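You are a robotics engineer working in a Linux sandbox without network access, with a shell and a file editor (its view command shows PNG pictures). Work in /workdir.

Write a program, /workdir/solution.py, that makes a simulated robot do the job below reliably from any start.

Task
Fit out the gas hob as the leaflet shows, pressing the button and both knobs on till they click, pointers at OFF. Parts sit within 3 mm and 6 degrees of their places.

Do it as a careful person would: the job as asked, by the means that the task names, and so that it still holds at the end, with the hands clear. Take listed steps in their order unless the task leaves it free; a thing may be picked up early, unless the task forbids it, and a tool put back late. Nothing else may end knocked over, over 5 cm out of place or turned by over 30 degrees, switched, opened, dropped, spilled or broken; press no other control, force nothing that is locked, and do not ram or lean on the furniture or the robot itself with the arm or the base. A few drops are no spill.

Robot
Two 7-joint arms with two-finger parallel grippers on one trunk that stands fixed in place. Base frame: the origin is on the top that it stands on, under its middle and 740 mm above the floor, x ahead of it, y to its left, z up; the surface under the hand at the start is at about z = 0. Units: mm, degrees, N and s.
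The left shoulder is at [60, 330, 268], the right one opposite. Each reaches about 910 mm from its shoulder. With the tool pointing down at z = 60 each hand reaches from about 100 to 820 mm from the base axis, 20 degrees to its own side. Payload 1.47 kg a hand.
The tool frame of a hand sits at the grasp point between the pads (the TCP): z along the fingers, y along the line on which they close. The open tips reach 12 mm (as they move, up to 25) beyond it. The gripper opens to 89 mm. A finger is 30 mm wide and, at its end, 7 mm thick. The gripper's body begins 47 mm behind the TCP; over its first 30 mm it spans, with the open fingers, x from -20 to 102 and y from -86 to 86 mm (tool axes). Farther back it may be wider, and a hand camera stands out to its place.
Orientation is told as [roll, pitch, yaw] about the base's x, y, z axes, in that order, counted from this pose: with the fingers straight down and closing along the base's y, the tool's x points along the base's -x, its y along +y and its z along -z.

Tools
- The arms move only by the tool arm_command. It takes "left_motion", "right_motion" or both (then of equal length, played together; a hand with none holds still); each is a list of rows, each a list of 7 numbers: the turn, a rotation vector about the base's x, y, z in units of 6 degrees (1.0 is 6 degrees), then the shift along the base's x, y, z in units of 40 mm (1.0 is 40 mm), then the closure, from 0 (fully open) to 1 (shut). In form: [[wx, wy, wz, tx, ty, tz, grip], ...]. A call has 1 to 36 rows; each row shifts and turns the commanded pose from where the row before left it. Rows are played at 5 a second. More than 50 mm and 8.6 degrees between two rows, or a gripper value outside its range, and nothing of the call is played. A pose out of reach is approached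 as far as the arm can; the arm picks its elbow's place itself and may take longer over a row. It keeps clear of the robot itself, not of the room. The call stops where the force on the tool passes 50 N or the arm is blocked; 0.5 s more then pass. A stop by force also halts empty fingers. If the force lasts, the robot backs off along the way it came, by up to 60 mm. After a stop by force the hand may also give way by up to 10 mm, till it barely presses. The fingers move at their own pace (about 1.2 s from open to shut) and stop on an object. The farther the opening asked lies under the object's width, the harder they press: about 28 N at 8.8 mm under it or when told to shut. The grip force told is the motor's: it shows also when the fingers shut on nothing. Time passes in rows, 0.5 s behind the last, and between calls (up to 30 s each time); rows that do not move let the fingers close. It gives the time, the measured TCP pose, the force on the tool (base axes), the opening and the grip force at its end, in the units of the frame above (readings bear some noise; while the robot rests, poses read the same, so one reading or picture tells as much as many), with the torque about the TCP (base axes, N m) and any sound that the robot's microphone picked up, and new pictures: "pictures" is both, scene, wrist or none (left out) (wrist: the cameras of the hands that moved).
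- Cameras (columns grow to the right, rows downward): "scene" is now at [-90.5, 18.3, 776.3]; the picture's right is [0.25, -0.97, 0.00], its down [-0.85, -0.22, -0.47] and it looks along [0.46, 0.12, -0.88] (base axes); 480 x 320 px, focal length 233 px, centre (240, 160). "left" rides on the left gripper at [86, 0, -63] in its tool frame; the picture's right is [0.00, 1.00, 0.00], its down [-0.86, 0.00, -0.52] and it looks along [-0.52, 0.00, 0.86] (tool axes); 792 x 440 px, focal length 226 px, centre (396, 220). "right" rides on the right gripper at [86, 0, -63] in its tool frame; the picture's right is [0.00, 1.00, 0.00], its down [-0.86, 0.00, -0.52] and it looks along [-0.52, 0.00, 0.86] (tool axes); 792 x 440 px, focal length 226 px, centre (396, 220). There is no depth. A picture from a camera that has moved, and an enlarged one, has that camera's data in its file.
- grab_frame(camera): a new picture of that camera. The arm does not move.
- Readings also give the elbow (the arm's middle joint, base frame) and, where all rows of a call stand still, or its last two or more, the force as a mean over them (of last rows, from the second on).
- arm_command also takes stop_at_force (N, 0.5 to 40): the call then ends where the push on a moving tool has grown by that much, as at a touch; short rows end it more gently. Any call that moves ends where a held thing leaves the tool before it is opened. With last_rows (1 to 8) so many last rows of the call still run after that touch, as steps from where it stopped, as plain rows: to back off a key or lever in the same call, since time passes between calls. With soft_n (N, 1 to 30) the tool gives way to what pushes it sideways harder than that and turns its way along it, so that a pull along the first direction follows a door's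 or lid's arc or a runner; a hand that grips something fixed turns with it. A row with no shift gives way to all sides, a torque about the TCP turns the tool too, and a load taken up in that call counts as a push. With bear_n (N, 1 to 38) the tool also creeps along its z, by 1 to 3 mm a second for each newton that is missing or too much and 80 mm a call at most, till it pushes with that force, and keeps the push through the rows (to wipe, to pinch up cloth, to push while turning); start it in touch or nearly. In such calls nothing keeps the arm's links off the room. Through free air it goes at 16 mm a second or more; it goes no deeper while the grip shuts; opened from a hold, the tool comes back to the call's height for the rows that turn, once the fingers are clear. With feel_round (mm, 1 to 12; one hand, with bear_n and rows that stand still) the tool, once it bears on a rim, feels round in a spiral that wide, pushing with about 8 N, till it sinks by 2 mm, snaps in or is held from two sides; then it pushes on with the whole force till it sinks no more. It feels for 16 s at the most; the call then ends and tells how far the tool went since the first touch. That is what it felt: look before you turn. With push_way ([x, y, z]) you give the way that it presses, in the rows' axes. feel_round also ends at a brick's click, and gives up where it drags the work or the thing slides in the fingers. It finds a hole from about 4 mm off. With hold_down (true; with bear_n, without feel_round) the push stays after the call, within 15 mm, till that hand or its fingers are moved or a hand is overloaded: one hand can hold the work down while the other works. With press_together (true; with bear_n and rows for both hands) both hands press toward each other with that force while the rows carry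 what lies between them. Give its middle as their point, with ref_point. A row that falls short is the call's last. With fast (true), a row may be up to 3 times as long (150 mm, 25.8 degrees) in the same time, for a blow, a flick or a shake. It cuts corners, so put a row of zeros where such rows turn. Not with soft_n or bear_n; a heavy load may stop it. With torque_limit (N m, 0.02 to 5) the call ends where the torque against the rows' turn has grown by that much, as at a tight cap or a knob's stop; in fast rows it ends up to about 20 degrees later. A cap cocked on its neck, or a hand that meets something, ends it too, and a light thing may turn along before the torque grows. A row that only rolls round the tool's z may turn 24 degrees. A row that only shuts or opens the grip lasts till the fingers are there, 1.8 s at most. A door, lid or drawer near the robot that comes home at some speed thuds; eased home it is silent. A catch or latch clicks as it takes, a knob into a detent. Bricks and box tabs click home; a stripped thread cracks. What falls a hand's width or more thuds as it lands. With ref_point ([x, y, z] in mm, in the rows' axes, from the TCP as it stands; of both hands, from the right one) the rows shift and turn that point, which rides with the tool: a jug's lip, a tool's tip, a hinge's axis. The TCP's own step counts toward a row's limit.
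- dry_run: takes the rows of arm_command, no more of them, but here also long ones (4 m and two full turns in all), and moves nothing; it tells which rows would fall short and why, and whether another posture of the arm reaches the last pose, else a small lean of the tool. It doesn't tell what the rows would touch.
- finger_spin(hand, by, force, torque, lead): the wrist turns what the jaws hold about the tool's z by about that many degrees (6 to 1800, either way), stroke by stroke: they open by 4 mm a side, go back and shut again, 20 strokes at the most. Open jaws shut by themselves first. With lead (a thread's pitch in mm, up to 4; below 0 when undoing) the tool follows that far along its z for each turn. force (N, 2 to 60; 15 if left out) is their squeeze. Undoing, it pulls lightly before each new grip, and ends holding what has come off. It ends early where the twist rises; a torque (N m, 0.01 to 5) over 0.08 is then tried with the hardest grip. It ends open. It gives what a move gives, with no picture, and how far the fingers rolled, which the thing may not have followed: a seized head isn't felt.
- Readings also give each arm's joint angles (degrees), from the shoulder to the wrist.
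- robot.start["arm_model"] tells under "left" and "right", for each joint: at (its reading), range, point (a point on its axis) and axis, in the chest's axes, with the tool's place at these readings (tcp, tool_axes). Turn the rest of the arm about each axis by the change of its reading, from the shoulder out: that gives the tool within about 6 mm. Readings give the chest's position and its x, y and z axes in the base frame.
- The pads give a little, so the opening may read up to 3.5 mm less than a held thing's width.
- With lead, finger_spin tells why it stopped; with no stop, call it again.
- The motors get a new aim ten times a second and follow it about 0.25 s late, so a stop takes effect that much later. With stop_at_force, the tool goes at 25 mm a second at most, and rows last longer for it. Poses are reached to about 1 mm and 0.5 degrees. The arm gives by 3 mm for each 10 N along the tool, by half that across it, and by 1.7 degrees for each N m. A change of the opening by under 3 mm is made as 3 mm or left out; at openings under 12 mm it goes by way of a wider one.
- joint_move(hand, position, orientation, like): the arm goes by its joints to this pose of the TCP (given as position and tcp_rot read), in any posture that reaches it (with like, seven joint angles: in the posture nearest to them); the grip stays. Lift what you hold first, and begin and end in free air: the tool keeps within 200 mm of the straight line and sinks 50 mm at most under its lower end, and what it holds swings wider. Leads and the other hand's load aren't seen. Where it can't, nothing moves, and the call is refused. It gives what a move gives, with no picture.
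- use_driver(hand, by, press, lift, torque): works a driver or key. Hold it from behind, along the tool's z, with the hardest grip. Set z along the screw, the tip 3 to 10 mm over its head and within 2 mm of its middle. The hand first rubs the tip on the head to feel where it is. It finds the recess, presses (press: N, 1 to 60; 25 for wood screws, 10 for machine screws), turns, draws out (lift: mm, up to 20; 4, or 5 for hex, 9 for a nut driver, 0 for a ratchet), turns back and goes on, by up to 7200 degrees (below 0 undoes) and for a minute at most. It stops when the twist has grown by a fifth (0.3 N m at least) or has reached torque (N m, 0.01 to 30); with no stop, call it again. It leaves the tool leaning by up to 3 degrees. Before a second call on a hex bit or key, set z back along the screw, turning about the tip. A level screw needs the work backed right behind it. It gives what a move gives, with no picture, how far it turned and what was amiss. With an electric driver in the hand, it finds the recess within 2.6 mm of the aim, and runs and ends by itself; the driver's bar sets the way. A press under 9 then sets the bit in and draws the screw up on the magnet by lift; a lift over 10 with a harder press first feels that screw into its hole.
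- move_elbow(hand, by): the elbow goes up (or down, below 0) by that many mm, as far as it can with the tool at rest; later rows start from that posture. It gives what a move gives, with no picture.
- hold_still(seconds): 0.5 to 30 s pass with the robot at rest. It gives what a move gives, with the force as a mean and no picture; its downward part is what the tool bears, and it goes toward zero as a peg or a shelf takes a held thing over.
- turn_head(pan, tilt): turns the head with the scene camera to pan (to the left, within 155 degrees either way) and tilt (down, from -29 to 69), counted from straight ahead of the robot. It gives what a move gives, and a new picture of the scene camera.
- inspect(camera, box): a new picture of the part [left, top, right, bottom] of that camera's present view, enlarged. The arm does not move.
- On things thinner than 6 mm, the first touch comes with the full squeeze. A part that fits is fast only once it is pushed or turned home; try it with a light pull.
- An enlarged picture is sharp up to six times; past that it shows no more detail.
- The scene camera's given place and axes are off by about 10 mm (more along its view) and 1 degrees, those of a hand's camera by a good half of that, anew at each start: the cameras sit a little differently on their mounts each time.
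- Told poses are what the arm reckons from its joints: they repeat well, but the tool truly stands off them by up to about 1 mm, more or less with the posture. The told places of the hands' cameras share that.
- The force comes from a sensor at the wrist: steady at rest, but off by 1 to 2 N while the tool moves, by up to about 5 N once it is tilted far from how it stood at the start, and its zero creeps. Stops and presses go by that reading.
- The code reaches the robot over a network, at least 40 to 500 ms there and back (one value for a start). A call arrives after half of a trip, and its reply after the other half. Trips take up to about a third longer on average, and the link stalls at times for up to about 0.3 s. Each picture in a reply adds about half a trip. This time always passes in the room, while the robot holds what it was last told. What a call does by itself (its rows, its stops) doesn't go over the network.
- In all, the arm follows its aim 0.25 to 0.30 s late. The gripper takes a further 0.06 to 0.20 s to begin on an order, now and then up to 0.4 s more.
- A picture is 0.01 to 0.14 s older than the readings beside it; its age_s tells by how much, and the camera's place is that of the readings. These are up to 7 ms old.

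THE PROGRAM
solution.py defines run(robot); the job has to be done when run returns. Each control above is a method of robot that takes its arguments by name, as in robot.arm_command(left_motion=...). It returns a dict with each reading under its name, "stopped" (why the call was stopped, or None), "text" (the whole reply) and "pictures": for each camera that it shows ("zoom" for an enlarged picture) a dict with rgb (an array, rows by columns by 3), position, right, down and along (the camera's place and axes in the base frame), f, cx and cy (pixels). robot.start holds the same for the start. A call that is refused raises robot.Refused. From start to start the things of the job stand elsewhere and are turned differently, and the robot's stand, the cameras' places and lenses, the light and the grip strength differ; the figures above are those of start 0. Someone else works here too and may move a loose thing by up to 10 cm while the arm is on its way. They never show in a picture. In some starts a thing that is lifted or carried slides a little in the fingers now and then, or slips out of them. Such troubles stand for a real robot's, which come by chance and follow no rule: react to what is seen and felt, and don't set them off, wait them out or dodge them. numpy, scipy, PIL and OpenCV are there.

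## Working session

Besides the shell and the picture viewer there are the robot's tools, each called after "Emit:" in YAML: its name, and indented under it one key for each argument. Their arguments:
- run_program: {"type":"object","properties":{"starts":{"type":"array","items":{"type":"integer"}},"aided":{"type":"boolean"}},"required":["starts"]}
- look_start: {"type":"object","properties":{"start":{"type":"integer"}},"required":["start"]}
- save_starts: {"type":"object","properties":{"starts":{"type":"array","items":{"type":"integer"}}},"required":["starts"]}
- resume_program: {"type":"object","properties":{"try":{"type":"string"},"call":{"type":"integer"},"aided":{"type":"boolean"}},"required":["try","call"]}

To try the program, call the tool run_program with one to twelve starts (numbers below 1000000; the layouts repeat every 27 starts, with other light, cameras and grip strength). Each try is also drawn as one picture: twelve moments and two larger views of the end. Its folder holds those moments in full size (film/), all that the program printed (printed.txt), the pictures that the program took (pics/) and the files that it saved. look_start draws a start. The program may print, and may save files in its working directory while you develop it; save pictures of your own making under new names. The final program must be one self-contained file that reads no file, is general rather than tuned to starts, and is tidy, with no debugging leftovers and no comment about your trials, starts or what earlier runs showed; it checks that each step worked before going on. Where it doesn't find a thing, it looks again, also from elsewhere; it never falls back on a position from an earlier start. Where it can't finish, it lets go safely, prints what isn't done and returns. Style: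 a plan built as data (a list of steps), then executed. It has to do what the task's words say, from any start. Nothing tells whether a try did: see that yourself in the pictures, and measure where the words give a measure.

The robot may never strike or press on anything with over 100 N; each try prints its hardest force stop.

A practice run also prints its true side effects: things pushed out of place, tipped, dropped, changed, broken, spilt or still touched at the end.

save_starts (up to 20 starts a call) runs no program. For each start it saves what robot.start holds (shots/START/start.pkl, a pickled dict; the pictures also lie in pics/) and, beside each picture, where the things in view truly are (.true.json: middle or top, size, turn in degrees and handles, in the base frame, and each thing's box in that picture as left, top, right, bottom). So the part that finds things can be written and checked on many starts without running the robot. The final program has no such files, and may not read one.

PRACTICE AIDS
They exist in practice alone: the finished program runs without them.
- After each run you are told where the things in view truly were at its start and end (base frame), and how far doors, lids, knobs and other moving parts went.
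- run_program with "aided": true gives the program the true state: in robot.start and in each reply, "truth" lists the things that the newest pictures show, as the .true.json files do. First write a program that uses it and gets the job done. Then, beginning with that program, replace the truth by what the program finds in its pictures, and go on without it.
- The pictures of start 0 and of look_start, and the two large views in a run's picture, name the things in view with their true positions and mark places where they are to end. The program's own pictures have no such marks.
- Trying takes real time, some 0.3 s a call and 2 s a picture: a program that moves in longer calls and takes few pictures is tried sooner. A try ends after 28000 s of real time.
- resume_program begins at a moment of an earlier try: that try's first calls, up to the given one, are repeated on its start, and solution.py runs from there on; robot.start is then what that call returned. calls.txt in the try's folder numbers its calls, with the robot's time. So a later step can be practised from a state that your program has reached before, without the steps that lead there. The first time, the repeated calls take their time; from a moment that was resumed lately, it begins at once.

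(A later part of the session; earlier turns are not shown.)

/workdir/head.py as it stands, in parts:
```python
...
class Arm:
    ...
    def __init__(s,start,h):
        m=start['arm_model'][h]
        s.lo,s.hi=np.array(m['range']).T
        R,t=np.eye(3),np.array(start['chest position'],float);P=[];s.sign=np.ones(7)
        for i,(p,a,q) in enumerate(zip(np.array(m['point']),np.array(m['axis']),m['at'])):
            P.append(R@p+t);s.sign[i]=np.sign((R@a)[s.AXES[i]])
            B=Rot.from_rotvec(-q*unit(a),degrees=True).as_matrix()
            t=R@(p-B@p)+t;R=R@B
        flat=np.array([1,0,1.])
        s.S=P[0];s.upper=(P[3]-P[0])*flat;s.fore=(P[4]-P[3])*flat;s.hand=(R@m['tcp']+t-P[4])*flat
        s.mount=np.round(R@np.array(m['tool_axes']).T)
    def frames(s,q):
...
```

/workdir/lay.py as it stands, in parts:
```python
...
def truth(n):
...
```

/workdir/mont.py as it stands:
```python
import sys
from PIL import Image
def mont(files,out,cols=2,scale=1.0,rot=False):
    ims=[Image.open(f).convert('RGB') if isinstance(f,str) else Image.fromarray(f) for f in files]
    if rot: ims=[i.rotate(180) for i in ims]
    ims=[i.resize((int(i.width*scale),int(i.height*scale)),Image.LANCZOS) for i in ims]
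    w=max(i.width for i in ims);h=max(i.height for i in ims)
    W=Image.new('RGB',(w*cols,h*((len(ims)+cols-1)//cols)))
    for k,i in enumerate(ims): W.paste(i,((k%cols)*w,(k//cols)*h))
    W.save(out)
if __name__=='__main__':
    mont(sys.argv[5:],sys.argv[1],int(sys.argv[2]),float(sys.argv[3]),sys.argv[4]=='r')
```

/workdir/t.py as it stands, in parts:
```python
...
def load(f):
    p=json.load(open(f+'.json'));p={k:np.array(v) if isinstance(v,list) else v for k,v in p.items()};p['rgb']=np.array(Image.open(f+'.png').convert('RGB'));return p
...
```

Emit:
run_program:
  starts: [4]

```text
start 4: the program ran to its end; ended at 64 s after 40 calls; force stops 0; side effects: none; picture: runs/015_start4/film.png
truly, at the start (base frame, mm): gas hob middle [385.0, 406.0, 33.0], turned -129.0 degrees; large burner crown middle [430.0, 737.0, 10.0], turned 108.0 degrees; large burner cap middle [548.0, 644.0, 8.0], turned 140.0 degrees; pan support middle [825.0, 486.0, 24.0], turned -115.0 degrees; small burner crown middle [105.0, 203.0, 10.0], turned 154.0 degrees; small burner cap middle [356.0, 70.0, 8.0], turned -89.0 degrees; pan support middle [290.0, -97.0, 24.0], turned 106.0 degrees; hob knob middle [326.0, 625.0, 12.0], turned -37.0 degrees; hob knob middle [167.0, 81.0, 12.0], turned 154.0 degrees; spark button middle [49.0, 94.0, 9.0], turned 2.0 degrees; gas hob leaflet middle [662.0, 196.0, 133.0], turned -130.0 degrees
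truly, at the end (base frame, mm): gas hob middle [385.0, 406.0, 33.0], turned -129.0 degrees; large burner crown middle [430.0, 737.0, 10.0], turned 108.0 degrees; large burner cap middle [548.0, 644.0, 8.0], turned 140.0 degrees; pan support middle [825.0, 486.0, 24.0], turned -115.0 degrees; small burner cap middle [356.0, 70.0, 8.0], turned -89.0 degrees; pan support middle [290.0, -97.0, 24.0], turned 106.0 degrees; hob knob middle [326.0, 625.0, 12.0], turned -37.0 degrees; hob knob middle [167.0, 81.0, 12.0], turned 154.0 degrees; spark button middle [49.0, 94.0, 9.0], turned 2.0 degrees; gas hob leaflet middle [662.0, 196.0, 133.0], turned -130.0 degrees
```

```bash
cd /workdir && cat runs/015_start4/out.txt | cut -c1-200 | grep -v '^right\|^chest'; python3 mont.py v/a.png 3 1 n runs/015_start4/pics/00[1-6]_scene.png
```

```text
[400.2, 449.7, 200.3]
[0, 0, 0] 1 3 moved [0.  0.1 0. ] [400.2, 449.8, 200.3] [0.0, 0.1, 180.0] 18.7
[0, 0, 0] 1 3 moved [0. 0. 0.] [400.2, 449.8, 200.3] [0.0, 0.1, 180.0] 20.1
[0, 0, -70] 3 0 moved [ -0.4   0.5 -70.3] [399.8, 450.3, 130.0] [0.0, 0.1, -180.0] 21.3
[0, 0, 0] 1 3 moved [-0.1  0.   0.3] [399.7, 450.3, 130.3] [0.0, 0.1, -180.0] 22.8
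[0, 0, 0] 1 3 moved [0. 0. 0.] [399.7, 450.3, 130.3] [0.0, 0.1, -180.0] 24.2
[0, 0, 0] 1 3 moved [0. 0. 0.] [399.7, 450.3, 130.3] [0.0, 0.1, -180.0] 25.6
[0.5, 0, 0] 1 0 moved [ 1.2 -0.1 -0.5] [400.9, 450.2, 129.8] [0.0, 0.1, 180.0] 26.4
[0.5, 0, 0] 1 0 moved [0.  0.1 0. ] [400.9, 450.3, 129.8] [0.0, 0.1, -180.0] 27.2
[0.5, 0, 0] 1 0 moved [ 0.7 -0.3  0.4] [401.6, 450.0, 130.2] [0.0, 0.1, 180.0] 28.0
[0.5, 0, 0] 1 0 moved [0.  0.1 0. ] [401.6, 450.1, 130.2] [0.0, 0.1, -180.0] 28.8
[-0.5, 0, 0] 1 0 moved [0. 0. 0.] [401.6, 450.1, 130.2] [0.0, 0.1, -180.0] 29.6
[-0.5, 0, 0] 1 0 moved [-1.   0.2 -0.1] [400.6, 450.3, 130.1] [0.0, 0.1, 180.0] 30.4
[-0.5, 0, 0] 1 0 moved [0. 0. 0.] [400.6, 450.3, 130.1] [0.0, 0.1, 180.0] 31.2
[-0.5, 0, 0] 1 0 moved [-0.7  0.1 -0.3] [399.9, 450.4, 129.8] [0.0, 0.1, -180.0] 32.0
[0, 1, 0] 1 0 moved [-0.4  1.   0.2] [399.5, 451.4, 130.0] [0.0, 0.1, -180.0] 32.9
[0, 1, 0] 1 0 moved [ 0.   1.  -0.2] [399.5, 452.4, 129.8] [0.0, 0.1, -180.0] 33.7
[0, 1, 0] 1 0 moved [0.2 0.9 0.2] [399.7, 453.3, 130.0] [0.0, 0.1, 180.0] 34.5
[0, -1, 0] 1 0 moved [-0.1 -1.1 -0.2] [399.6, 452.2, 129.8] [0.0, 0.1, 180.0] 35.3
[0, -1, 0] 1 0 moved [ 0.1 -0.9  0. ] [399.7, 451.3, 129.8] [0.0, 0.1, 180.0] 36.1
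[0, -1, 0] 1 0 moved [-0.2 -1.1  0.1] [399.5, 450.2, 129.9] [0.0, 0.1, 180.0] 36.9
[0, 0, 20] 1 0 moved [ 0.4  0.1 20.3] [399.9, 450.3, 150.2] [-0.1, 0.2, 180.0] 37.7
[0, 0, -20] 10 0 moved [  0.3  -0.1 -20.5] [400.2, 450.2, 129.7] [0.0, 0.1, -180.0] 40.3
[0, 0, 20] 10 0 moved [-0.3  0.  20.5] [399.9, 450.2, 150.2] [0.0, 0.2, -180.0] 42.9
[0, 0, -20] 10 5 moved [  0.    0.1 -20.1] [399.9, 450.3, 130.1] [0.0, 0.1, -180.0] 46.5
[0, 0, 20] 10 5 moved [-0.4 -0.2 19.8] [399.5, 450.1, 149.9] [0.0, 0.1, -180.0] 50.1
[0, 0, -20] 10 0 moved [  0.4   0.  -20.1] [399.9, 450.1, 129.8] [0.0, 0.1, -180.0] 52.8
[0, 0, 20] 10 0 moved [ 0.   0.1 20.1] [399.9, 450.2, 149.9] [0.0, 0.2, -180.0] 55.4
[20, 0, 0] 1 2 moved [20.  -0.6 -0.3] [419.9, 449.6, 149.6] [0.0, 0.1, 180.0] 56.6
[-20, 0, 0] 1 2 moved [-20.2   0.8   0.1] [399.7, 450.4, 149.7] [0.0, 0.2, -180.0] 57.8
[0, 20, 0] 1 2 moved [ 0.1 20.  -0.1] [399.8, 470.4, 149.6] [0.0, 0.1, -180.0] 59.0
[0, -20, 0] 1 2 moved [ -0.1 -20.4   0.6] [399.7, 450.0, 150.2] [0.0, 0.1, -180.0] 60.2
[399.7, 450.1, 150.2]
time_s: 63.8
left_position: [399.7, 450.1, 150.2]
left_tcp_rot: [0.0, 0.1, -180.0]
left_wrist_force: [0.0, 0.1, -0.3]
left_mean force: [0.25, 0.14, -0.15]
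left_wrist_torque: [-0.01, 0.0, 0.0]
left_grip_width: 88.8
left_grasp_force: 0.0
left_joint angles: [-18.3, -14.9, -1.2, 146.2, -0.4, 48.6, -19.2]
left_elbow: [36.0, 323.1, 564.9]
head pan, tilt: [0.1, -28.6]
['stopped', 'text', 'taken', 'pictures']
```

View /workdir/v/a.png

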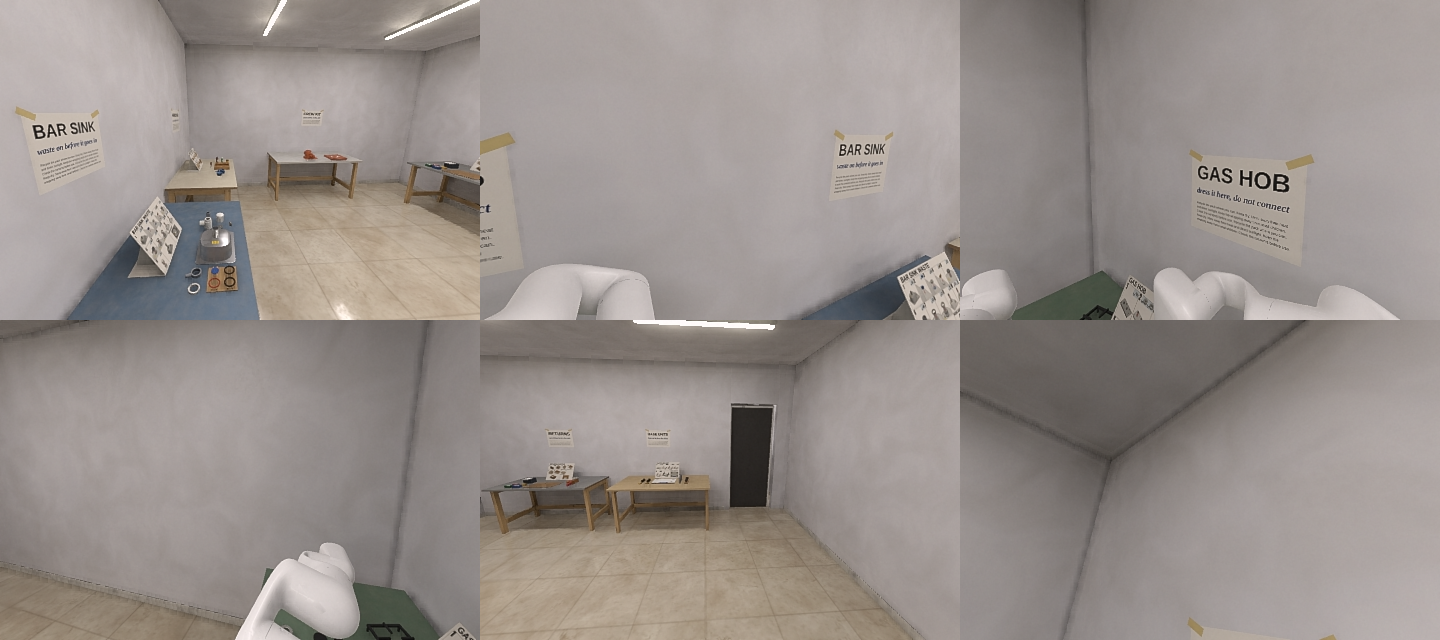

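```bash
mkdir -p /workdir/src && cd /workdir && python3 -c "
import pickle
s=pickle.load(open('shots/0/start.pkl','rb'));print(s['arm_model']['left']['range'],s['arm_model']['right']['range']);print([k for k in s]);print({k:(v if k!='rgb' else v.shape) for k,v in s['pictures']['left'].items()})"
cat > src/a_base.py <<'E'
"""Fit out a gas hob: burner crowns, burner caps, pan supports, knobs and spark button.

The robot surveys the bench with its cameras, calibrates them on the hob, builds the plan as a list
of steps and carries these out one by one, checking each by touch, sound and sight.
Units are mm, degrees and N; a pose is a 4 x 4 matrix in the base frame.
"""
import itertools
import math
from dataclasses import dataclass, field

import cv2
import numpy as np
from scipy.optimize import least_squares
from scipy.sparse.csgraph import dijkstra
from scipy.spatial.distance import cdist
from scipy.spatial.transform import Rotation


class Setback(Exception):
    """An action did not work out; its step may be tried again."""


# ----------------------------------------------------------------------------------------------------
# Geometry

X, Y, Z = range(3)
UP = np.array([0.0, 0.0, 1.0])
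TOOL_DOWN = np.diag([-1.0, 1.0, -1.0])


def norm(vectors):
    return np.linalg.norm(vectors, axis=-1)


def unit(vectors):
    return vectors / np.maximum(norm(vectors), 1e-9)[..., None]


def wrap(angle, period=360.0):
    return (angle + period / 2) % period - period / 2


def turn(axis, degrees):
    """Rotation matrices about a coordinate axis, for one angle or many."""
    angle = np.radians(np.asarray(degrees, float))
    i, j = (axis + 1) % 3, (axis + 2) % 3
    rotation = np.zeros(angle.shape + (3, 3))
    rotation[..., axis, axis] = 1
    rotation[..., i, i] = rotation[..., j, j] = np.cos(angle)
    rotation[..., j, i], rotation[..., i, j] = np.sin(angle), -np.sin(angle)
    return rotation


def rotation_by(vector):
    return Rotation.from_rotvec(vector, degrees=True).as_matrix()


def make_pose(position, rotation=np.eye(3)):
    pose = np.eye(4)
    pose[:3, :3], pose[:3, 3] = rotation, position
    return pose


def upright(x, y, z=0.0, yaw=0.0):
    return make_pose([x, y, z], turn(Z, yaw))


def raised(pose, height):
    return make_pose(pose[:3, 3] + height * UP, pose[:3, :3])


def inverse(pose):
    return np.linalg.inv(pose)


def apply(pose, points):
    return np.asarray(points, float) @ pose[:3, :3].T + pose[:3, 3]


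def yaw_of(pose):
    return math.degrees(math.atan2(pose[1, 0], pose[0, 0]))


def tilt_of(pose):
    return math.degrees(math.acos(min(abs(pose[2, 2]), 1.0)))


def apart(a, b):
    """Horizontal distance between two poses."""
    return float(norm(a[:2, 3] - b[:2, 3]))


def ring(radius, z, count=24):
    angles = np.arange(count) * 2 * np.pi / count
    return np.stack([radius * np.cos(angles), radius * np.sin(angles), np.full(count, float(z))], 1)


def beads(start, end, radius, count):
    """Spheres (x, y, z, radius) strung along a line."""
    return [(*point, radius) for point in np.linspace(start, end, count)]


# ----------------------------------------------------------------------------------------------------
# The hob, its parts and the plan

@dataclass(frozen=True)
class Kind:
    """A kind of part. Its frame stands on the middle of its foot."""
    name: str
    colour: str
    radius: float       # of the rim, or half the side of a pan support
    rim: float          # height at which the rim begins
    height: float
    tip_height: float   # of the fingertips above the foot, when it is gripped
    width: float        # between the fingers, when it is gripped
    period: float       # it looks the same after this turn; 0 for any turn


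LARGE_CROWN = Kind("large burner crown", "light", 30, 9, 20, 10.5, 60, 0)
SMALL_CROWN = Kind("small burner crown", "light", 23, 9, 20, 10.5, 46, 0)
LARGE_CAP = Kind("large burner cap", "dark", 30, 7, 16, 9.0, 60, 0)
SMALL_CAP = Kind("small burner cap", "dark", 23, 7, 16, 9.0, 46, 0)
SUPPORT = Kind("pan support", "dark", 79, 28, 48, 37.5, 8, 90)
KNOB = Kind("knob", "dark", 18, 0, 24, 8.0, 36, 360)
BUTTON = Kind("spark button", "red", 11, 0, 18, 6.0, 22, 0)
ROUND_KINDS = (LARGE_CROWN, SMALL_CROWN, LARGE_CAP, SMALL_CAP, KNOB, BUTTON)
SUPPORT_LEG = 74.0      # the legs stand this far from the middle along both axes
SUPPORT_HOLD = 42.0     # a pan support is taken by one of its bars, this far from the middle

# The hob's x points to its controls and its y from the spindles to their OFF dots.
PLATE_HALF, PLATE_Z = np.array([229.5, 114.5]), 42.0
LARGE_CUP, SMALL_CUP, CUP_Z = (-135.0, 0.0), (42.0, 0.0), 56.0
SPINDLES, BUTTON_STEM = ((183.0, 72.0), (183.0, -2.0)), (183.0, -74.0)
ELECTRODES = ((42, 32), (53, 31), (-135, 39), (-124, 38))
SOCKETS = ((116, 74), (-32, -74), (-61, 74), (-209, -74))

LEAFLET_HALF, LEAFLET_HEIGHT, LEAFLET_LEAN = np.array([210.0, 96.5]), 265.0, 0.5


@dataclass(frozen=True)
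class Step:
    """Put one part on its seat, given in the hob's frame; some are then pressed on till they click."""
    label: str
    kind: Kind
    seat: tuple
    meets: float            # height of the part's foot where it first meets the hob
    press: bool = False


PLAN = [
    Step("small crown on its cup", SMALL_CROWN, (*SMALL_CUP, 47.0), 56.0),
    Step("large crown on its cup", LARGE_CROWN, (*LARGE_CUP, 47.0), 56.0),
    Step("small cap on its crown", SMALL_CAP, (*SMALL_CUP, 60.0), 67.0),
    Step("large cap on its crown", LARGE_CAP, (*LARGE_CUP, 60.0), 67.0),
    Step("pan support over the small burner", SUPPORT, (*SMALL_CUP, 42.0), 47.0),
    Step("pan support over the large burner", SUPPORT, (*LARGE_CUP, 42.0), 47.0),
    Step("rear knob, pointer at OFF", KNOB, (*SPINDLES[0], 45.0), 56.0, press=True),
    Step("front knob, pointer at OFF", KNOB, (*SPINDLES[1], 45.0), 56.0, press=True),
    Step("spark button", BUTTON, (*BUTTON_STEM, 45.0), 53.5, press=True),
]


# ----------------------------------------------------------------------------------------------------
# What is known of the bench

@dataclass(eq=False)
class Part:
    kind: Kind
    pose: np.ndarray


@dataclass
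class Block:
    """An obstacle that rises from the bench: a box with rounded corners. Its +y face may lean back."""
    pose: np.ndarray
    half: tuple
    rounding: float
    top: float
    lean: float = 0.0

    def distance(self, points):
        flat = (points[..., :2] - self.pose[:2, 3]) @ self.pose[:2, :2]
        outside = np.abs(flat) - self.half
        if self.lean:
            face = (flat[..., 1] - self.half[1] + self.lean * points[..., 2]) / math.hypot(1, self.lean)
            outside[..., 1] = np.maximum(outside[..., 1], face)
        sideways = norm(np.maximum(outside, 0)) + np.minimum(outside.max(-1), 0) - self.rounding
        above = points[..., 2] - self.top
        return np.hypot(np.maximum(sideways, 0), np.maximum(above, 0)) + np.minimum(
            np.maximum(sideways, above), 0)


def block_of(part):
    kind, top = part.kind, part.pose[2, 3] + part.kind.height
    flat = upright(*part.pose[:2, 3], 0, yaw_of(part.pose))
    if kind is SUPPORT:
        return Block(flat, (kind.radius, kind.radius), 0, top)
    return Block(flat, (0, 0), kind.radius, top)


@dataclass
class Bench:
    top: np.ndarray = None          # pose of the bench top's middle; its y points away from the wall
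    top_half: np.ndarray = None
    hob: np.ndarray = None
    leaflet: np.ndarray = None      # its y points out of the printed face
    loose: list = field(default_factory=list)
    fitted: dict = field(default_factory=dict)

    def seat(self, step):
        return self.hob @ upright(*step.seat)

    def hob_blocks(self):
        posts = [(LARGE_CUP, 32, CUP_Z), (SMALL_CUP, 25, CUP_Z), (BUTTON_STEM, 4, 54)]
        posts += [(xy, 3, 57) for xy in SPINDLES] + [(xy, 3.5, 66) for xy in ELECTRODES]
        return [Block(self.hob, PLATE_HALF, 0, PLATE_Z)] + [
            Block(self.hob @ upright(*xy), (0, 0), radius, top) for xy, radius, top in posts]

    def obstacles(self, without=None):
        """All that stands on the bench, less what stands right at the pose `without`."""
        wall = Block(self.top @ upright(0, -self.top_half[1] - 500), (4000, 500), 0, 4000)
        if self.hob is None or self.leaflet is None:
            return [wall, Block(self.top, (4000, 4000), 0, 200)]
        blocks = self.hob_blocks() + [block_of(part) for part in self.loose]
        blocks += [block_of(Part(step.kind, self.seat(step))) for step in self.fitted]
        if without is not None:
            blocks[1:] = [block for block in blocks[1:] if apart(block.pose, without) > 6]
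        return [wall, Block(self.leaflet, LEAFLET_HALF, 0, LEAFLET_HEIGHT, LEAFLET_LEAN)] + blocks

    def carrying_height(self):
        """Height of a carried part's foot: enough to pass over the hob and all that is on it."""
        return max([66.0] + [step.seat[2] + step.kind.height for step in self.fitted]) + 22


E
cat > src/b_arm.py <<'E'
# ----------------------------------------------------------------------------------------------------
# The robot's shape and kinematics

FULL_OPENING = 88.7
JOINT_AXES = (Z, Y, Z, Y, Z, Y, Z)

# Spheres (x, y, z, radius) that cover the right arm's links; the left arm is its mirror image.
LINK_SPHERES = (
    [(0, 0, -70, 48), (0, -8, 0, 52)],
    [(0, 72, -10, 54), (0, 72, 45, 54), (0, 72, 100, 52), (0, 10, 105, 48), (0, 0, 160, 45)],
    [(0, 0, 215, 45), (15, 0, 260, 46), (52, 30, 293, 45), (52, -25, 293, 45)],
    [(0, -75, 0, 45), (-35, -80, 45, 40), (-75, -70, 95, 42), (-77, 0, 100, 46), (-77, 0, 160, 45),
     (-77, 0, 215, 45)],
    [(0, -45, -85, 35), (0, -75, -45, 30), (0, -60, 0, 42)],
    [(0, 25, 0, 48), (0, -20, 0, 45), (-70, 0, -5, 52), (-76, 0, 55, 42)],
)
COLUMN_SPHERES = [(0, 0, -255, 60), (0, 0, -200, 50), (0, 0, -140, 48), (-80, 0, -235, 28)]
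MAST_SPHERES = [(0, 0, 25, 58), (0, 0, 70, 58), (40, 0, 105, 28), (-50, 0, 100, 45), (-135, 0, 800, 80),
                *beads((-15, 0, 130), (-160, 0, 720), 34, 14)]


def tip_reach(opening):
    """How far the fingertips reach beyond the TCP."""
    return math.sqrt(55 ** 2 - (opening / 2 - 9) ** 2) - 30.04


def hand_spheres(opening):
    tip, half = tip_reach(opening), opening / 2
    spheres = [(0, 0, -150, 42), (0, -14, -115, 40), (0, 14, -115, 40), (-42, 0, -118, 20),
               (-42, 0, -95, 19), (90, 0, -73, 21), (68, 0, -92, 12), (50, 0, -103, 12)]
    spheres += beads((0, -30, -70), (0, 30, -70), 27, 3)
    for side in (1, -1):
        spheres += [(0, side * (half + 8), tip - 55, 15), (0, side * (half + 28), tip - 72, 15),
                    (0, side * (half + 14), tip - 88, 14)]
        spheres += beads((0, side * (half + 7), tip - 16), (0, side * (half + 7), tip - 40), 9, 3)
        for x in (-11, 0, 11):
            spheres += beads((x, side * (half + 3.5), tip - 4), (x, side * (half + 3.5), tip - 40), 4.2, 4)
    return np.array(spheres, float)


def part_spheres(kind):
    """Spheres that cover a part, in its own frame."""
    if kind is not SUPPORT:
        points = np.vstack([ring(kind.radius - 8, kind.height / 2, 8), [0, 0, kind.height / 2]])
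        return np.c_[points, np.full(len(points), kind.height / 2)]
    side = np.array(beads((SUPPORT_LEG, -SUPPORT_LEG, 36), (SUPPORT_LEG, 50, 36), 10, 6)
                    + [(SUPPORT_LEG, SUPPORT_LEG, 6, 6)])
    return np.vstack([np.c_[side[:, :3] @ turn(Z, angle).T, side[:, 3]] for angle in (0, 90, 180, 270)])


class Arm:
    """Kinematics of one arm, read from the robot's own model. Postures come in arrays, one a row."""

    def __init__(self, start, side):
        model = start["arm_model"][side]
        self.mirror = np.array([1, 1 if side == "right" else -1, 1, 1])
        self.low, self.high = np.array(model["range"], float).T
        self.signs, points = np.ones(7), []
        rotation, shift = np.eye(3), np.array(start["chest position"], float)
        for joint, (point, axis) in enumerate(zip(np.array(model["point"]), np.array(model["axis"]))):
            points.append(rotation @ point + shift)
            self.signs[joint] = np.sign((rotation @ axis)[JOINT_AXES[joint]])
            back = rotation_by(-model["at"][joint] * unit(axis))
            rotation, shift = rotation @ back, rotation @ (point - back @ point) + shift
        in_plane = np.array([1.0, 0.0, 1.0])
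        self.shoulder = points[0]
        self.upper, self.fore = (points[3] - points[0]) * in_plane, (points[4] - points[3]) * in_plane
        self.hand = (rotation @ model["tcp"] + shift - points[4]) * in_plane
        self.mount = np.round(rotation @ np.array(model["tool_axes"]).T)
        self.column = np.array(COLUMN_SPHERES, float) + [*self.shoulder, 0]

    def frames(self, postures):
        """Rotations and origins of the seven links; the last one is the tool."""
        angles = np.atleast_2d(postures) * self.signs
        rotations = list(itertools.accumulate(
            (turn(axis, angles[:, joint]) for joint, axis in enumerate(JOINT_AXES)), np.matmul))
        rotations[6] = rotations[6] @ self.mount
        shoulder = np.tile(self.shoulder, (len(angles), 1))
        elbow = shoulder + rotations[2] @ self.upper
        wrist = elbow + rotations[3] @ self.fore
        return rotations, [shoulder] * 3 + [elbow, wrist, wrist, wrist + rotations[5] @ self.hand]

    def tool_pose(self, posture):
        rotations, origins = self.frames(posture)
        return make_pose(origins[6][0], rotations[6][0])

    def spheres(self, postures, on_tool):
        """Centres and radii of the spheres on the links and the tool, and the link of each."""
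        groups = [np.array(group, float) * self.mirror for group in LINK_SPHERES] + [on_tool]
        centres = [origin[:, None] + group[:, :3] @ rotation.transpose(0, 2, 1)
                   for group, rotation, origin in zip(groups, *self.frames(postures))]
        links = np.repeat(np.arange(7), [len(group) for group in groups])
        return np.concatenate(centres, 1), np.vstack(groups)[:, 3], links

    def slack(self, postures):
        """Degrees left to the nearest joint limit."""
        return np.minimum(postures - self.low, self.high - postures).min(-1)

    def solve(self, pose, swivel_step=15.0):
        """Postures that reach a tool pose, for each way in which the wrist can swivel round the tool."""
        position, rotation = pose[:3, 3], pose[:3, :3]
        along, outward = rotation[:, 2], (position - self.shoulder) * [1, 1, 0]
        radial = unit(np.cross(along, np.cross(outward, UP)))
        swivel = np.radians(np.arange(-180, 180, swivel_step))[:, None]
        x6 = np.cos(swivel) * radial + np.sin(swivel) * np.cross(along, radial)
        y6 = np.cross(along, x6)
        link6 = np.stack([x6, y6, np.tile(along, (len(x6), 1))], -1)
        to_wrist = position - link6 @ self.hand - self.shoulder
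        way, upper, fore = unit(to_wrist), norm(self.upper), norm(self.fore)
        offset = math.atan2(self.upper[0], self.upper[2]) - math.atan2(self.fore[0], self.fore[2])
        with np.errstate(invalid="ignore", divide="ignore"):
            q4 = np.arccos((norm(to_wrist) ** 2 - upper ** 2 - fore ** 2) / (2 * upper * fore)) + offset
            unbend = turn(Y, -np.degrees(q4))
            local = unit(unbend @ self.upper + self.fore)
            share = (way * y6).sum(1)
            across = y6 - share[:, None] * way
            cosine = local[:, 2] * share / (local[:, 0] * norm(across))
            sine, across = np.sqrt(1 - cosine ** 2), unit(across)
        postures = []
        for elbow, flip in itertools.product((1, -1), repeat=2):
            side = cosine[:, None] * across + elbow * sine[:, None] * np.cross(way, across)
            x4, z4 = local[:, :1] * way + local[:, 2:] * side, local[:, 2:] * way - local[:, :1] * side
            link4 = np.stack([x4, np.cross(z4, x4), z4], -1)
            link3, wrist = link4 @ unbend, link4.transpose(0, 2, 1) @ link6
            roll = link6.transpose(0, 2, 1) @ rotation @ self.mount.T
            postures.append(np.stack([
                np.arctan2(flip * link3[:, 1, 2], flip * link3[:, 0, 2]),
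                flip * np.arccos(np.clip(link3[:, 2, 2], -1, 1)),
                np.arctan2(flip * link3[:, 2, 1], -flip * link3[:, 2, 0]), q4,
                np.arctan2(-wrist[:, 0, 1], wrist[:, 1, 1]), np.arctan2(-wrist[:, 2, 0], wrist[:, 2, 2]),
                np.arctan2(roll[:, 1, 0], roll[:, 0, 0])], 1))
        postures = np.degrees(np.concatenate(postures)) * self.signs
        postures = postures[np.isfinite(postures).all(1)]
        return postures[self.slack(postures) > 3]

    def shifted(self, postures, shift, steps=5):
        """Postures along a straight shift of the tool with the least joint motion: (steps + 1, n, 7)."""
        trail = [np.atleast_2d(postures)]
        rotations, origins = self.frames(postures)
        start, heading = origins[6], rotations[6]
        for step in range(1, steps + 1):
            now = trail[-1]
            for _ in range(2):
                rotations, origins = self.frames(now)
                axes = [rotations[j][:, :, JOINT_AXES[j]] for j in range(6)] + [rotations[5][:, :, Z]]
                jacobian = np.stack([sign * np.c_[np.cross(axis, origins[6] - origin) / 300, axis]
                                     for sign, axis, origin in zip(self.signs, axes, origins)], -1)
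                error = np.c_[(start + shift * step / steps - origins[6]) / 300,
                              np.cross(rotations[6], heading, axis=1).sum(2) / 2]
                normal = jacobian @ jacobian.transpose(0, 2, 1) + 1e-5 * np.eye(6)
                change = jacobian.transpose(0, 2, 1) @ np.linalg.solve(normal, error[..., None])
                now = now + np.degrees(change[..., 0])
            trail.append(now)
        return np.array(trail)


# ----------------------------------------------------------------------------------------------------
# Clearance and routes

LINK_MARGIN = 10.0      # links keep this much more distance than the hand does
SELF_MARGIN = 6.0
TRAVEL_MARGIN = 12.0
JOINT_WEIGHTS = np.array([1.0, 1.0, 0.8, 0.8, 0.6, 0.6, 0.3])


@dataclass
class Space:
    """The room that an arm has, with the spheres `on_tool` at its tool."""
    arm: Arm
    on_tool: np.ndarray
    blocks: list
    others: np.ndarray              # spheres of the rest of the robot
    load_up: np.ndarray = None      # a held part's vertical, in the tool's frame

    def to_things(self, centres, radii):
        """Distance of each sphere from the bench and what stands on it."""
        gaps = centres[..., 2] - radii
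        heights, all_radii = gaps.copy(), np.broadcast_to(radii, gaps.shape)
        for block in self.blocks:
            near = heights < block.top + 40
            gaps[near] = np.minimum(gaps[near], block.distance(centres[near]) - all_radii[near])
        return gaps

    def tool_clearance(self, pose):
        return self.to_things(apply(pose, self.on_tool[:, :3]), self.on_tool[:, 3]).min()

    def clearance(self, postures):
        """The room left in each posture: toward things, and toward the robot itself."""
        centres, radii, links = self.arm.spheres(postures, self.on_tool)
        things = (self.to_things(centres, radii) - LINK_MARGIN * (links < 6))[:, links > 0].min(1)
        fixed = np.vstack([self.others, self.arm.column])
        moving = links > 1
        gaps = (cdist(centres[:, moving].reshape(-1, 3), fixed[:, :3]) - fixed[:, 3]).min(1)
        robot = (gaps.reshape(len(centres), -1) - radii[moving]).min(1)
        inner, outer = links < 2, links > 3
        between = norm(centres[:, inner, None] - centres[:, None, outer])
        own = (between - radii[inner, None] - radii[outer]).min((1, 2))
        return things, np.minimum(robot, own) - SELF_MARGIN

    def leaning(self, postures):
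        """How far a held part leans in each posture."""
        if self.load_up is None:
            return np.zeros(len(postures))
        return np.degrees(np.arccos(np.clip((self.arm.frames(postures)[0][6] @ self.load_up)[:, 2], -1, 1)))

    def levelled(self, posture, lowest):
        """The nearest posture in which the tool, or its load, hangs plumb at least that high."""
        pose = self.arm.tool_pose(posture)
        up = pose[:3, :3] @ (-UP if self.load_up is None else self.load_up)
        axis = unit(np.cross(up, UP)) * math.degrees(math.acos(np.clip(up[2], -1, 1)))
        position = [*pose[:2, 3], max(pose[2, 3], lowest)]
        found = self.arm.solve(make_pose(position, rotation_by(axis) @ pose[:3, :3]))
        return found[np.argmin(norm((found - posture) * JOINT_WEIGHTS))] if len(found) else posture

    def route(self, start, goal, banned, random):
        """Postures that lead from start to goal on free straight lines; a lazily checked road map."""
        ends = np.array([start, goal])
        things, robot = self.clearance(ends)
        need_things, need_robot = np.minimum(things - 1.5, TRAVEL_MARGIN), np.minimum(robot - 1.5, 8.0)
        need_lean = max(18.0, self.leaning(ends).max() + 3)

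        def free(postures):
            near_end = cdist(postures * JOINT_WEIGHTS, ends * JOINT_WEIGHTS) < 12
            things, robot = self.clearance(postures)
            return ((things > np.where(near_end, need_things, TRAVEL_MARGIN).min(1))
                    & (robot > np.where(near_end, need_robot, 8.0).min(1))
                    & (self.leaning(postures) < need_lean))

        def passable(a, b):
            if any(norm(a - old_a) < 8 and norm(b - old_b) < 8 for old_a, old_b in banned):
                return False
            line = np.linspace(a, b, 3 + int(norm((b - a) * JOINT_WEIGHTS) / 1.5))[1:-1]
            return free(line[::6]).all() and free(line).all()

        lowest = min(self.arm.tool_pose(end)[2, 3] for end in ends)
        nodes, verdicts = list(ends), {}
        for count, spread in ((0, 0), (40, 12), (80, 25), (150, 45), (250, 70)):
            guesses = start + np.clip(random.uniform(-0.2, 1.2, (count, 1)), 0, 1) * (goal - start)
            guesses += random.normal(0, spread, (count, 7)) * random.uniform(0.2, 1, (count, 1))
            if count:
                fresh = np.array([self.levelled(q, lowest + random.uniform(0, 4 * spread)) for q in guesses])
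                nodes += list(fresh[(self.arm.slack(fresh) > 3) & free(fresh)])
            weighted = np.array(nodes) * JOINT_WEIGHTS
            lengths = cdist(weighted, weighted)
            costs = 10 + lengths + lengths ** 2 / 300 * (count > 0)
            for (i, j), fine in verdicts.items():
                costs[i, j] = costs[j, i] = costs[i, j] if fine else 0
            for _ in range(30 + count):
                before = dijkstra(costs, indices=0, return_predecessors=True)[1]
                if before[1] < 0:
                    break
                chain = [1]
                while chain[0]:
                    chain.insert(0, before[chain[0]])
                for edge in zip(chain, chain[1:]):
                    if edge not in verdicts:
                        verdicts[edge] = passable(nodes[edge[0]], nodes[edge[1]])
                    if not verdicts[edge]:
                        costs[edge] = costs[edge[::-1]] = 0
                        break
                else:
                    return [nodes[i] for i in chain]
        raise Setback("no free route for the arm")


E
```

```text
[[-175.0, 175.0], [-116.0, 118.0], [-175.0, 175.0], [-3.0, 181.0], [-175.0, 175.0], [-95.0, 178.0], [-175.0, 175.0]] [[-175.0, 175.0], [-116.0, 118.0], [-175.0, 175.0], [-3.0, 181.0], [-175.0, 175.0], [-95.0, 178.0], [-175.0, 175.0]]
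['stopped', 'text', 'time_s', 'left_position', 'left_tcp_rot', 'left_wrist_force', 'left_wrist_torque', 'left_grip_width', 'left_grasp_force', 'left_joint angles', 'left_elbow', 'right_position', 'right_tcp_rot', 'right_wrist_force', 'right_wrist_torque', 'right_grip_width', 'right_grasp_force', 'right_joint angles', 'right_elbow', 'chest position', 'chest axes', 'head pan, tilt', 'pictures', 'arm_model']
{'position': array([267.6, 299.8, 399.6]), 'right': array([-8.e-04,  1.e+00, -1.e-04]), 'down': array([8.562e-01, 6.000e-04, 5.167e-01]), 'along': array([ 5.167e-01,  4.000e-04, -8.562e-01]), 'f': 225.9, 'cx': 396.0, 'cy': 220.0, 'age_s': 0.045, 'rgb': (440, 792, 3)}
```

```bash
cd /workdir && python3 - <<'E'
import pickle,glob,numpy as np
A=np.array([[*pickle.load(open(f,'rb'))['chest position'],*np.ravel(pickle.load(open(f,'rb'))['chest axes'])] for f in glob.glob('shots/*/start.pkl')]);print(A.min(0),A.max(0))
s=open('src/b_arm.py').read()
s=s.replace('''        """Distance of each sphere from the bench and what stands on it."""
        gaps = centres[..., 2] - radii
        heights, all_radii = gaps.copy(), np.broadcast_to(radii, gaps.shape)
''','''        """Distance of each sphere from the things. The bench top is known best and counts as farther."""
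        heights = centres[..., 2] - radii
        gaps, all_radii = 3 * heights, np.broadcast_to(radii, heights.shape)
''')
s=s.replace('''    def leaning(self, postures):''','''    def descent(self, pose, height):
        """The best way to come straight down on a tool pose from that high above it, or None."""
        room = min(self.tool_clearance(raised(pose, up)) for up in (0, 15, 40))
        postures = self.arm.solve(pose) if room > LEAST_ROOM else []
        if not len(postures):
            return None
        postures = postures[np.argsort(self.arm.awkwardness(postures))[:24]]
        postures = postures[np.min(self.clearance(postures), 0) > LEAST_ROOM][:8]
        if not len(postures):
            return None
        trail = self.arm.shifted(postures, height * UP, 4)
        things, robot = np.reshape(self.clearance(trail.reshape(-1, 7)), (2, *trail.shape[:2])).min(1)
        slack = self.arm.slack(trail).min(0)
        miss = norm(self.arm.frames(trail[-1])[1][6] - raised(pose, height)[:3, 3])
        costs = (self.arm.awkwardness(postures) + np.abs(np.diff(trail, axis=0)).max((0, 2))
                 + 5 * np.maximum(14 - things, 0) + 4 * np.maximum(14 - robot, 0))
        costs[(np.minimum(things, robot) < LEAST_ROOM) | (slack < 2.5) | (miss > 1)] = np.inf
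        best = np.argmin(costs)
        return Descent(pose, trail[-1, best], height, costs[best]) if costs[best] < np.inf else None

    def leaning(self, postures):''')
s=s.replace('''TRAVEL_MARGIN = 12.0
JOINT_WEIGHTS = np.array([1.0, 1.0, 0.8, 0.8, 0.6, 0.6, 0.3])

''','''TRAVEL_MARGIN = 12.0
LEAST_ROOM = 2.0
JOINT_WEIGHTS = np.array([1.0, 1.0, 0.8, 0.8, 0.6, 0.6, 0.3])


@dataclass
class Descent:
    pose: np.ndarray        # of the tool at the bottom
    hover: np.ndarray       # posture at the top
    height: float
    cost: float

''')
s=s.replace('''    def solve(self, pose''','''    def awkwardness(self, postures):
        """A cost that favours postures in one upright plane, well inside the limits and not stretched."""
        twists = np.abs(postures[:, [2, 4]])
        return (0.2 * twists.sum(1) + 0.4 * np.minimum(twists, 180 - twists).sum(1)
                + 0.05 * np.abs(postures[:, 6]) + 3 * np.maximum(15 - self.slack(postures), 0)
                + 2 * np.maximum(45 - postures[:, 3], 0))

    def solve(self, pose''')
open('src/b_arm.py','w').write(s)
E
cat > src/c_choose.py <<'E'
# ----------------------------------------------------------------------------------------------------
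# Choosing grips

OPEN_TO_TAKE, OPEN_TO_LEAVE = 16.0, 10.0    # beyond the part's width
PITCHES = (0, 12, -12, 24, -24, 33, 42)


@dataclass(eq=False)
class Grip:
    """A way to hold a part: the tool's pose in the part's frame."""
    kind: Kind
    tool: np.ndarray
    pitch: float

    @property
    def can_fit(self):
        """A slanted finger would foul the seat of a round part."""
        return self.pitch == 0 or self.kind is SUPPORT

    def turns(self, free=False):
        """Turns of the part about its axis that make no difference."""
        return range(0, 360, int(self.kind.period) if self.kind.period and not free else 15)


def grips_for(kind, pitch):
    slant = math.sin(math.radians(abs(pitch)))
    if kind is SUPPORT:
        yaws = [0, 180] if pitch == 0 else [0 if pitch > 0 else 180]
        offset, tips = 0.0, [SUPPORT_HOLD + 8 * slant, 0, kind.tip_height + 2 * slant]
    else:
        yaws = range(0, 360, 15) if kind is KNOB else [0]
        offset, tips = 6.0 * np.sign(pitch), [0, 0, max(kind.tip_height, 3 + 9 * slant)]
    grips = []
    for yaw in yaws:
        rotation = turn(Z, yaw) @ turn(Y, pitch) @ TOOL_DOWN
        position = tips - rotation @ [-offset, 0, tip_reach(kind.width)]
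        grips.append(Grip(kind, make_pose(position, rotation), pitch))
    return grips


@dataclass
class Move:
    """One hand takes a part with one grip and puts it on its seat, or on the bench within better reach."""
    hand: "Hand"
    part: Part
    grip: Grip
    onward: np.ndarray = None       # the place on the bench, if it is not for the seat yet


class Chooser:
    """Finds the hand and the grip for a part, and places on the bench for parts that need a new grip."""

    def __init__(self, bench, hands):
        self.bench, self.hands = bench, hands

    def best_descent(self, hand, grip, place, opening, free=False, near=None):
        """The best descent on a part standing at `place`, among the turns that make no difference."""
        space = hand.space(self.bench.obstacles(without=place), grip.kind.width + opening, parked=True)
        height = max(self.bench.carrying_height() - place[2, 3], 40.0)
        descents = [space.descent(place @ upright(0, 0, 0, angle) @ grip.tool, height)
                    for angle in grip.turns(free)]
        return min(filter(None, descents), default=None, key=lambda descent: descent.cost + (
            0 if near is None else 0.3 * norm((descent.hover - near) * JOINT_WEIGHTS)))

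    def taking(self, hand, grip, place, near=None):
        return self.best_descent(hand, grip, place, OPEN_TO_TAKE, near=near)

    def leaving(self, hand, grip, place, free=False, near=None):
        return self.best_descent(hand, grip, place, OPEN_TO_LEAVE, free, near)

    def fitting_ways(self, step):
        """Hands and grips, pitch by pitch, that can put the part on its seat, with the cost of each."""
        for pitch in PITCHES:
            grips = [grip for grip in grips_for(step.kind, pitch) if grip.can_fit]
            ways = [(hand, grip, self.leaving(hand, grip, self.bench.seat(step)))
                    for hand in self.hands for grip in grips]
            yield [(hand, grip, descent.cost) for hand, grip, descent in ways if descent]

    def direct(self, ways, part):
        """The cheapest of these ways that also takes the part where it is, as (cost, move), or None."""
        options = [(cost, hand, grip, self.taking(hand, grip, part.pose)) for hand, grip, cost in ways]
        return min(((cost + descent.cost + 30 * hand.is_parked + 40 * hand.troubles, Move(hand, part, grip))
                    for cost, hand, grip, descent in options if descent),
                   default=None, key=lambda option: option[0])

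    def free_places(self, part):
        """Places on the bench with room all round for the part, the nearest to it first."""
        spans = [np.arange(-half + 130, half - 130, 35.0) for half in self.bench.top_half]
        points = apply(self.bench.top, [(x, y, 10) for x in spans[0] for y in spans[1]])
        room = np.min([block.distance(points * [1, 1, 0] - 50 * UP)
                       for block in self.bench.obstacles(without=part.pose)], 0)
        for x, y in [(0, 0)] + [hand.arm.shoulder[:2] for hand in self.hands]:
            room = np.minimum(room, norm(points[:, :2] - [x, y]) - 110)
        room -= part.kind.radius * (1.42 if part.kind is SUPPORT else 1)
        order = np.argsort(norm(points - part.pose[:3, 3]) + 8 * np.maximum(50 - room, 0))
        return [upright(*points[i, :2]) for i in order if room[i] > 15]

    def relay(self, ways, part):
        """A move to a place from which one of these ways leads on to the seat, or None."""
        places, ways = self.free_places(part), sorted(ways, key=lambda way: way[2])
        finishers = [next(way for way in ways if way[0] is hand) for hand in self.hands
                     if any(way[0] is hand for way in ways)]
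        for pitch in PITCHES:
            takers = [(hand, grip, self.taking(hand, grip, part.pose))
                      for hand in self.hands for grip in grips_for(part.kind, pitch)]
            takers = sorted((taker for taker in takers if taker[2]), key=lambda taker: taker[2].cost)
            for (hand, grip, _), (finisher, last_grip, _) in itertools.product(takers[:2], finishers):
                handy = [place for place in places if hand.reaches_well(place) and finisher.reaches_well(place)]
                for place in handy[:12]:
                    down = self.leaving(hand, grip, place, free=True)
                    if down and self.best_descent(finisher, last_grip, place, OPEN_TO_TAKE, free=True):
                        return Move(hand, part, grip, place)
        return None

    def choose(self, step):
        """The next move toward this step."""
        parts = [part for part in self.bench.loose if part.kind is step.kind]
        every_way = []
        for ways in self.fitting_ways(step):
            every_way += ways
            options = list(filter(None, (self.direct(ways, part) for part in parts)))
            if options:
                return min(options, key=lambda option: option[0])[1]
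        for part in parts:
            move = self.relay(every_way, part)
            if move:
                return move
        raise Setback(f"no grip reaches the {step.kind.name}")


E
cat > off1.py <<'E'
import sys,pickle,time
exec(''.join(open(f'src/{n}.py').read() for n in('a_base','b_arm','c_choose')))
from lay import truth
class Hand:
    troubles=0
    def __init__(s,start,side): s.arm=Arm(start,side);s.side=side;s.is_parked=False;s.park=np.array([160 if side=='right' else 160,-30,0,100,0,60,0.])
    def space(s,blocks,opening,parked):
        o=s.other;c,r,_=o.arm.spheres(o.park,hand_spheres(60))
        return Space(s.arm,hand_spheres(opening),blocks,np.vstack([np.c_[c[0],r],o.arm.column,MAST_SPHERES]))
    def reaches_well(s,place): return 260<norm(place[:2,3]-s.arm.shoulder[:2])<620
K={k.name:k for k in ROUND_KINDS+(SUPPORT,)};K['hob knob']=KNOB
def world(n):
    b=Bench()
    for t in truth(n):
        c=t['centre']
        if t['name']=='gas hob':b.hob=upright(*c[:2],0,t['yaw'])
        elif t['name']=='gas hob leaflet':b.leaflet=upright(*c[:2],0,t['yaw']+180)
        else:b.loose.append(Part(K[t['name']],upright(*c[:2],0,t['yaw'])))
    b.top=b.leaflet@upright(0,425-120);b.top_half=np.array([815,425.]);return b
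if __name__=='__main__':
  for n in map(int,sys.argv[1:]):
    st=pickle.load(open(f'shots/{n}/start.pkl','rb'));H=[Hand(st,s) for s in('left','right')];H[0].other,H[1].other=H[::-1]
    b=world(n);ch=Chooser(b,H);out=[];t0=time.time()
    for step in PLAN:
        if not any(p.kind is step.kind for p in b.loose): out.append('-');b.fitted[step]=1;continue
        s=''
        for k in range(3):
            try:m=ch.choose(step)
            except Setback: s+='FAIL'+str([p.pose[:2,3] for p in b.loose if p.kind is step.kind]);break
            a=ch.taking(m.hand,m.grip,m.part.pose);d=ch.leaving(m.hand,m.grip,b.seat(step) if m.onward is None else m.onward,free=m.onward is not None)
            s+=f'{m.hand.side[0]}{m.grip.pitch or ""}({a.cost:.0f},{d.cost:.0f})'
            if m.onward is None:b.loose.remove(m.part);break
            m.part.pose=d.pose@inverse(m.grip.tool);s+='>'
        b.fitted[step]=1;out.append(s)
    print(n,' '.join(out),f'{time.time()-t0:.0f}s',flush=True)
E
export OMP_NUM_THREADS=1 OPENBLAS_NUM_THREADS=1; (python3 off1.py $(seq 0 13) > v/o1.txt 2>&1 &  python3 off1.py $(seq 14 26) > v/o2.txt 2>&1; wait); cat v/o1.txt v/o2.txt
```

```text
[-1.000e-01 -2.000e-01  2.678e+02  1.000e+00 -5.000e-04  0.000e+00
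 -5.000e-04  1.000e+00  0.000e+00  0.000e+00  0.000e+00  1.000e+00] [2.000e-01 2.000e-01 2.682e+02 1.000e+00 5.000e-04 0.000e+00 5.000e-04
 1.000e+00 0.000e+00 0.000e+00 0.000e+00 1.000e+00]
0 l(4,3) l(105,23) l(4,3) l(5,20) r(5,3) l(5,9) l(9,13) l(32,14) l(4,28) 16s
1 l(5,3) - r(32,3) l(6,10) l(4,4) r(5,4) l(4,14) l(109,14) l(4,27) 12s
2 r(4,4) l(11,29) l(4,3) l(104,26) r(4,4) l(5,10) l(11,14) r(55,19) l(4,27) 15s
3 l(4,3) - l(3,3) r(18,3) r(4,4) l(5,7) l(6,14) r(47,21) l(4,27) 12s
4 l(75,5) l(3,4) l(4,4) l(3,3) l(4,5) l12(23,18) l(6,15) r(8,14) l(68,91) 11s
5 r(5,5) l(5,25) r(5,4) l(34,22) r(6,3) l(6,10) r(46,14) l(78,15) l(5,28) 13s
6 l(103,4) l(6,4) l(103,3) l12(4,4)>l(3,3) l(4,4) FAIL[array([934., 402.])] l(8,15) r(4,20) l-24(121,21)>l(17,29) 19s
7 r(3,4) r(19,2) r(3,3) r(11,2) r(4,4) r12(19,23) l(5,14) r(10,14) r(4,26) 10s
8 l(59,19) l(5,7) r(5,4) l(5,4) r(5,3) l(5,7) l(5,14) r(8,17) r(57,27) 13s
9 l(77,4) l(12,3) l(60,3) l(3,3) r(6,3) l12(23,17) r(7,13) l(15,20) r(5,26) 12s
10 r(4,19) l(4,5) l(6,35) l(6,3) l(5,16) l(53,6) l(5,15) r(6,14) r(5,27) 12s
11 r(4,2) l(4,26) r(12,2) l24(7,10)>l(3,23) r(5,3) l33(27,45) l(6,14) r(5,17) r(5,27) 17s
12 l(4,8) l(15,3) r(4,4) l(5,2) r(5,3) l(5,7) l(79,17) l12(79,10)>l(10,15) r(5,27) 15s
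13 l(54,2) l(4,3) l-12(36,3)>l(3,2) l(75,3) r(5,3) l(4,8) l(8,20) - l(4,28) 16s
14 l(5,10) l(104,31) r(4,4) l(6,28) r(5,3) l(7,9) l(6,14) l-12(48,5)>l(7,15) l(5,28) 19s
15 l(6,3) - l(3,3) - r(5,3) l(5,15) l(5,15) l(9,17) l(4,28) 10s
16 l(42,4) l(4,3) r-12(49,4)>r(4,4) l12(5,5)>l(4,3) l(4,5) l24(27,20) r(6,13) l(6,19) r(5,26) 17s
17 l(4,4) l(3,4) r(4,3) l(17,3) l(4,5) l12(11,24) r(7,18) l(7,23) r(37,26) 13s
18 r(4,5) l(4,3) l(4,3) l(6,3) r(4,3) l(6,7) l(6,14) l(99,18) l(4,28) 11s
19 l(6,3) l(3,3) l(106,3) l(3,2) l(5,5) l12(26,20) l(8,83) l(108,36) - 8s
20 l(4,3) l(4,3) r(5,4) l(44,3) r(6,3) l(6,7) l(5,14) r(9,14) l(4,28) 12s
21 r(3,4) r(77,3) r(4,3) r(5,2) r(4,4) r12(17,22) l(7,13) r(10,15) r(4,26) 11s
22 l(3,3) l(122,27) l(3,3) - r(4,3) l(5,9) l(8,16) l(11,15) l(4,28) 12s
23 r(4,5) l(5,18) l(3,3) l(30,15) r(5,3) l(5,9) l(5,20) l(11,14) l(4,27) 14s
24 l(103,3) l(3,3) r(3,4) l(4,2) l(6,4) l24(17,22) r(6,13) l(12,15) r(5,27) 12s
25 l(49,5) l(3,33) l(5,4) l12(6,4)>l(3,30) l(4,4) l12(22,20) l(7,14) l(9,15) l(5,27) 13s
26 l(31,3) l24(3,9)>l(3,3) l(43,2) l(3,2) l(4,4) l12(19,25) l(6,48) l(109,16) l(119,28) 11s
```

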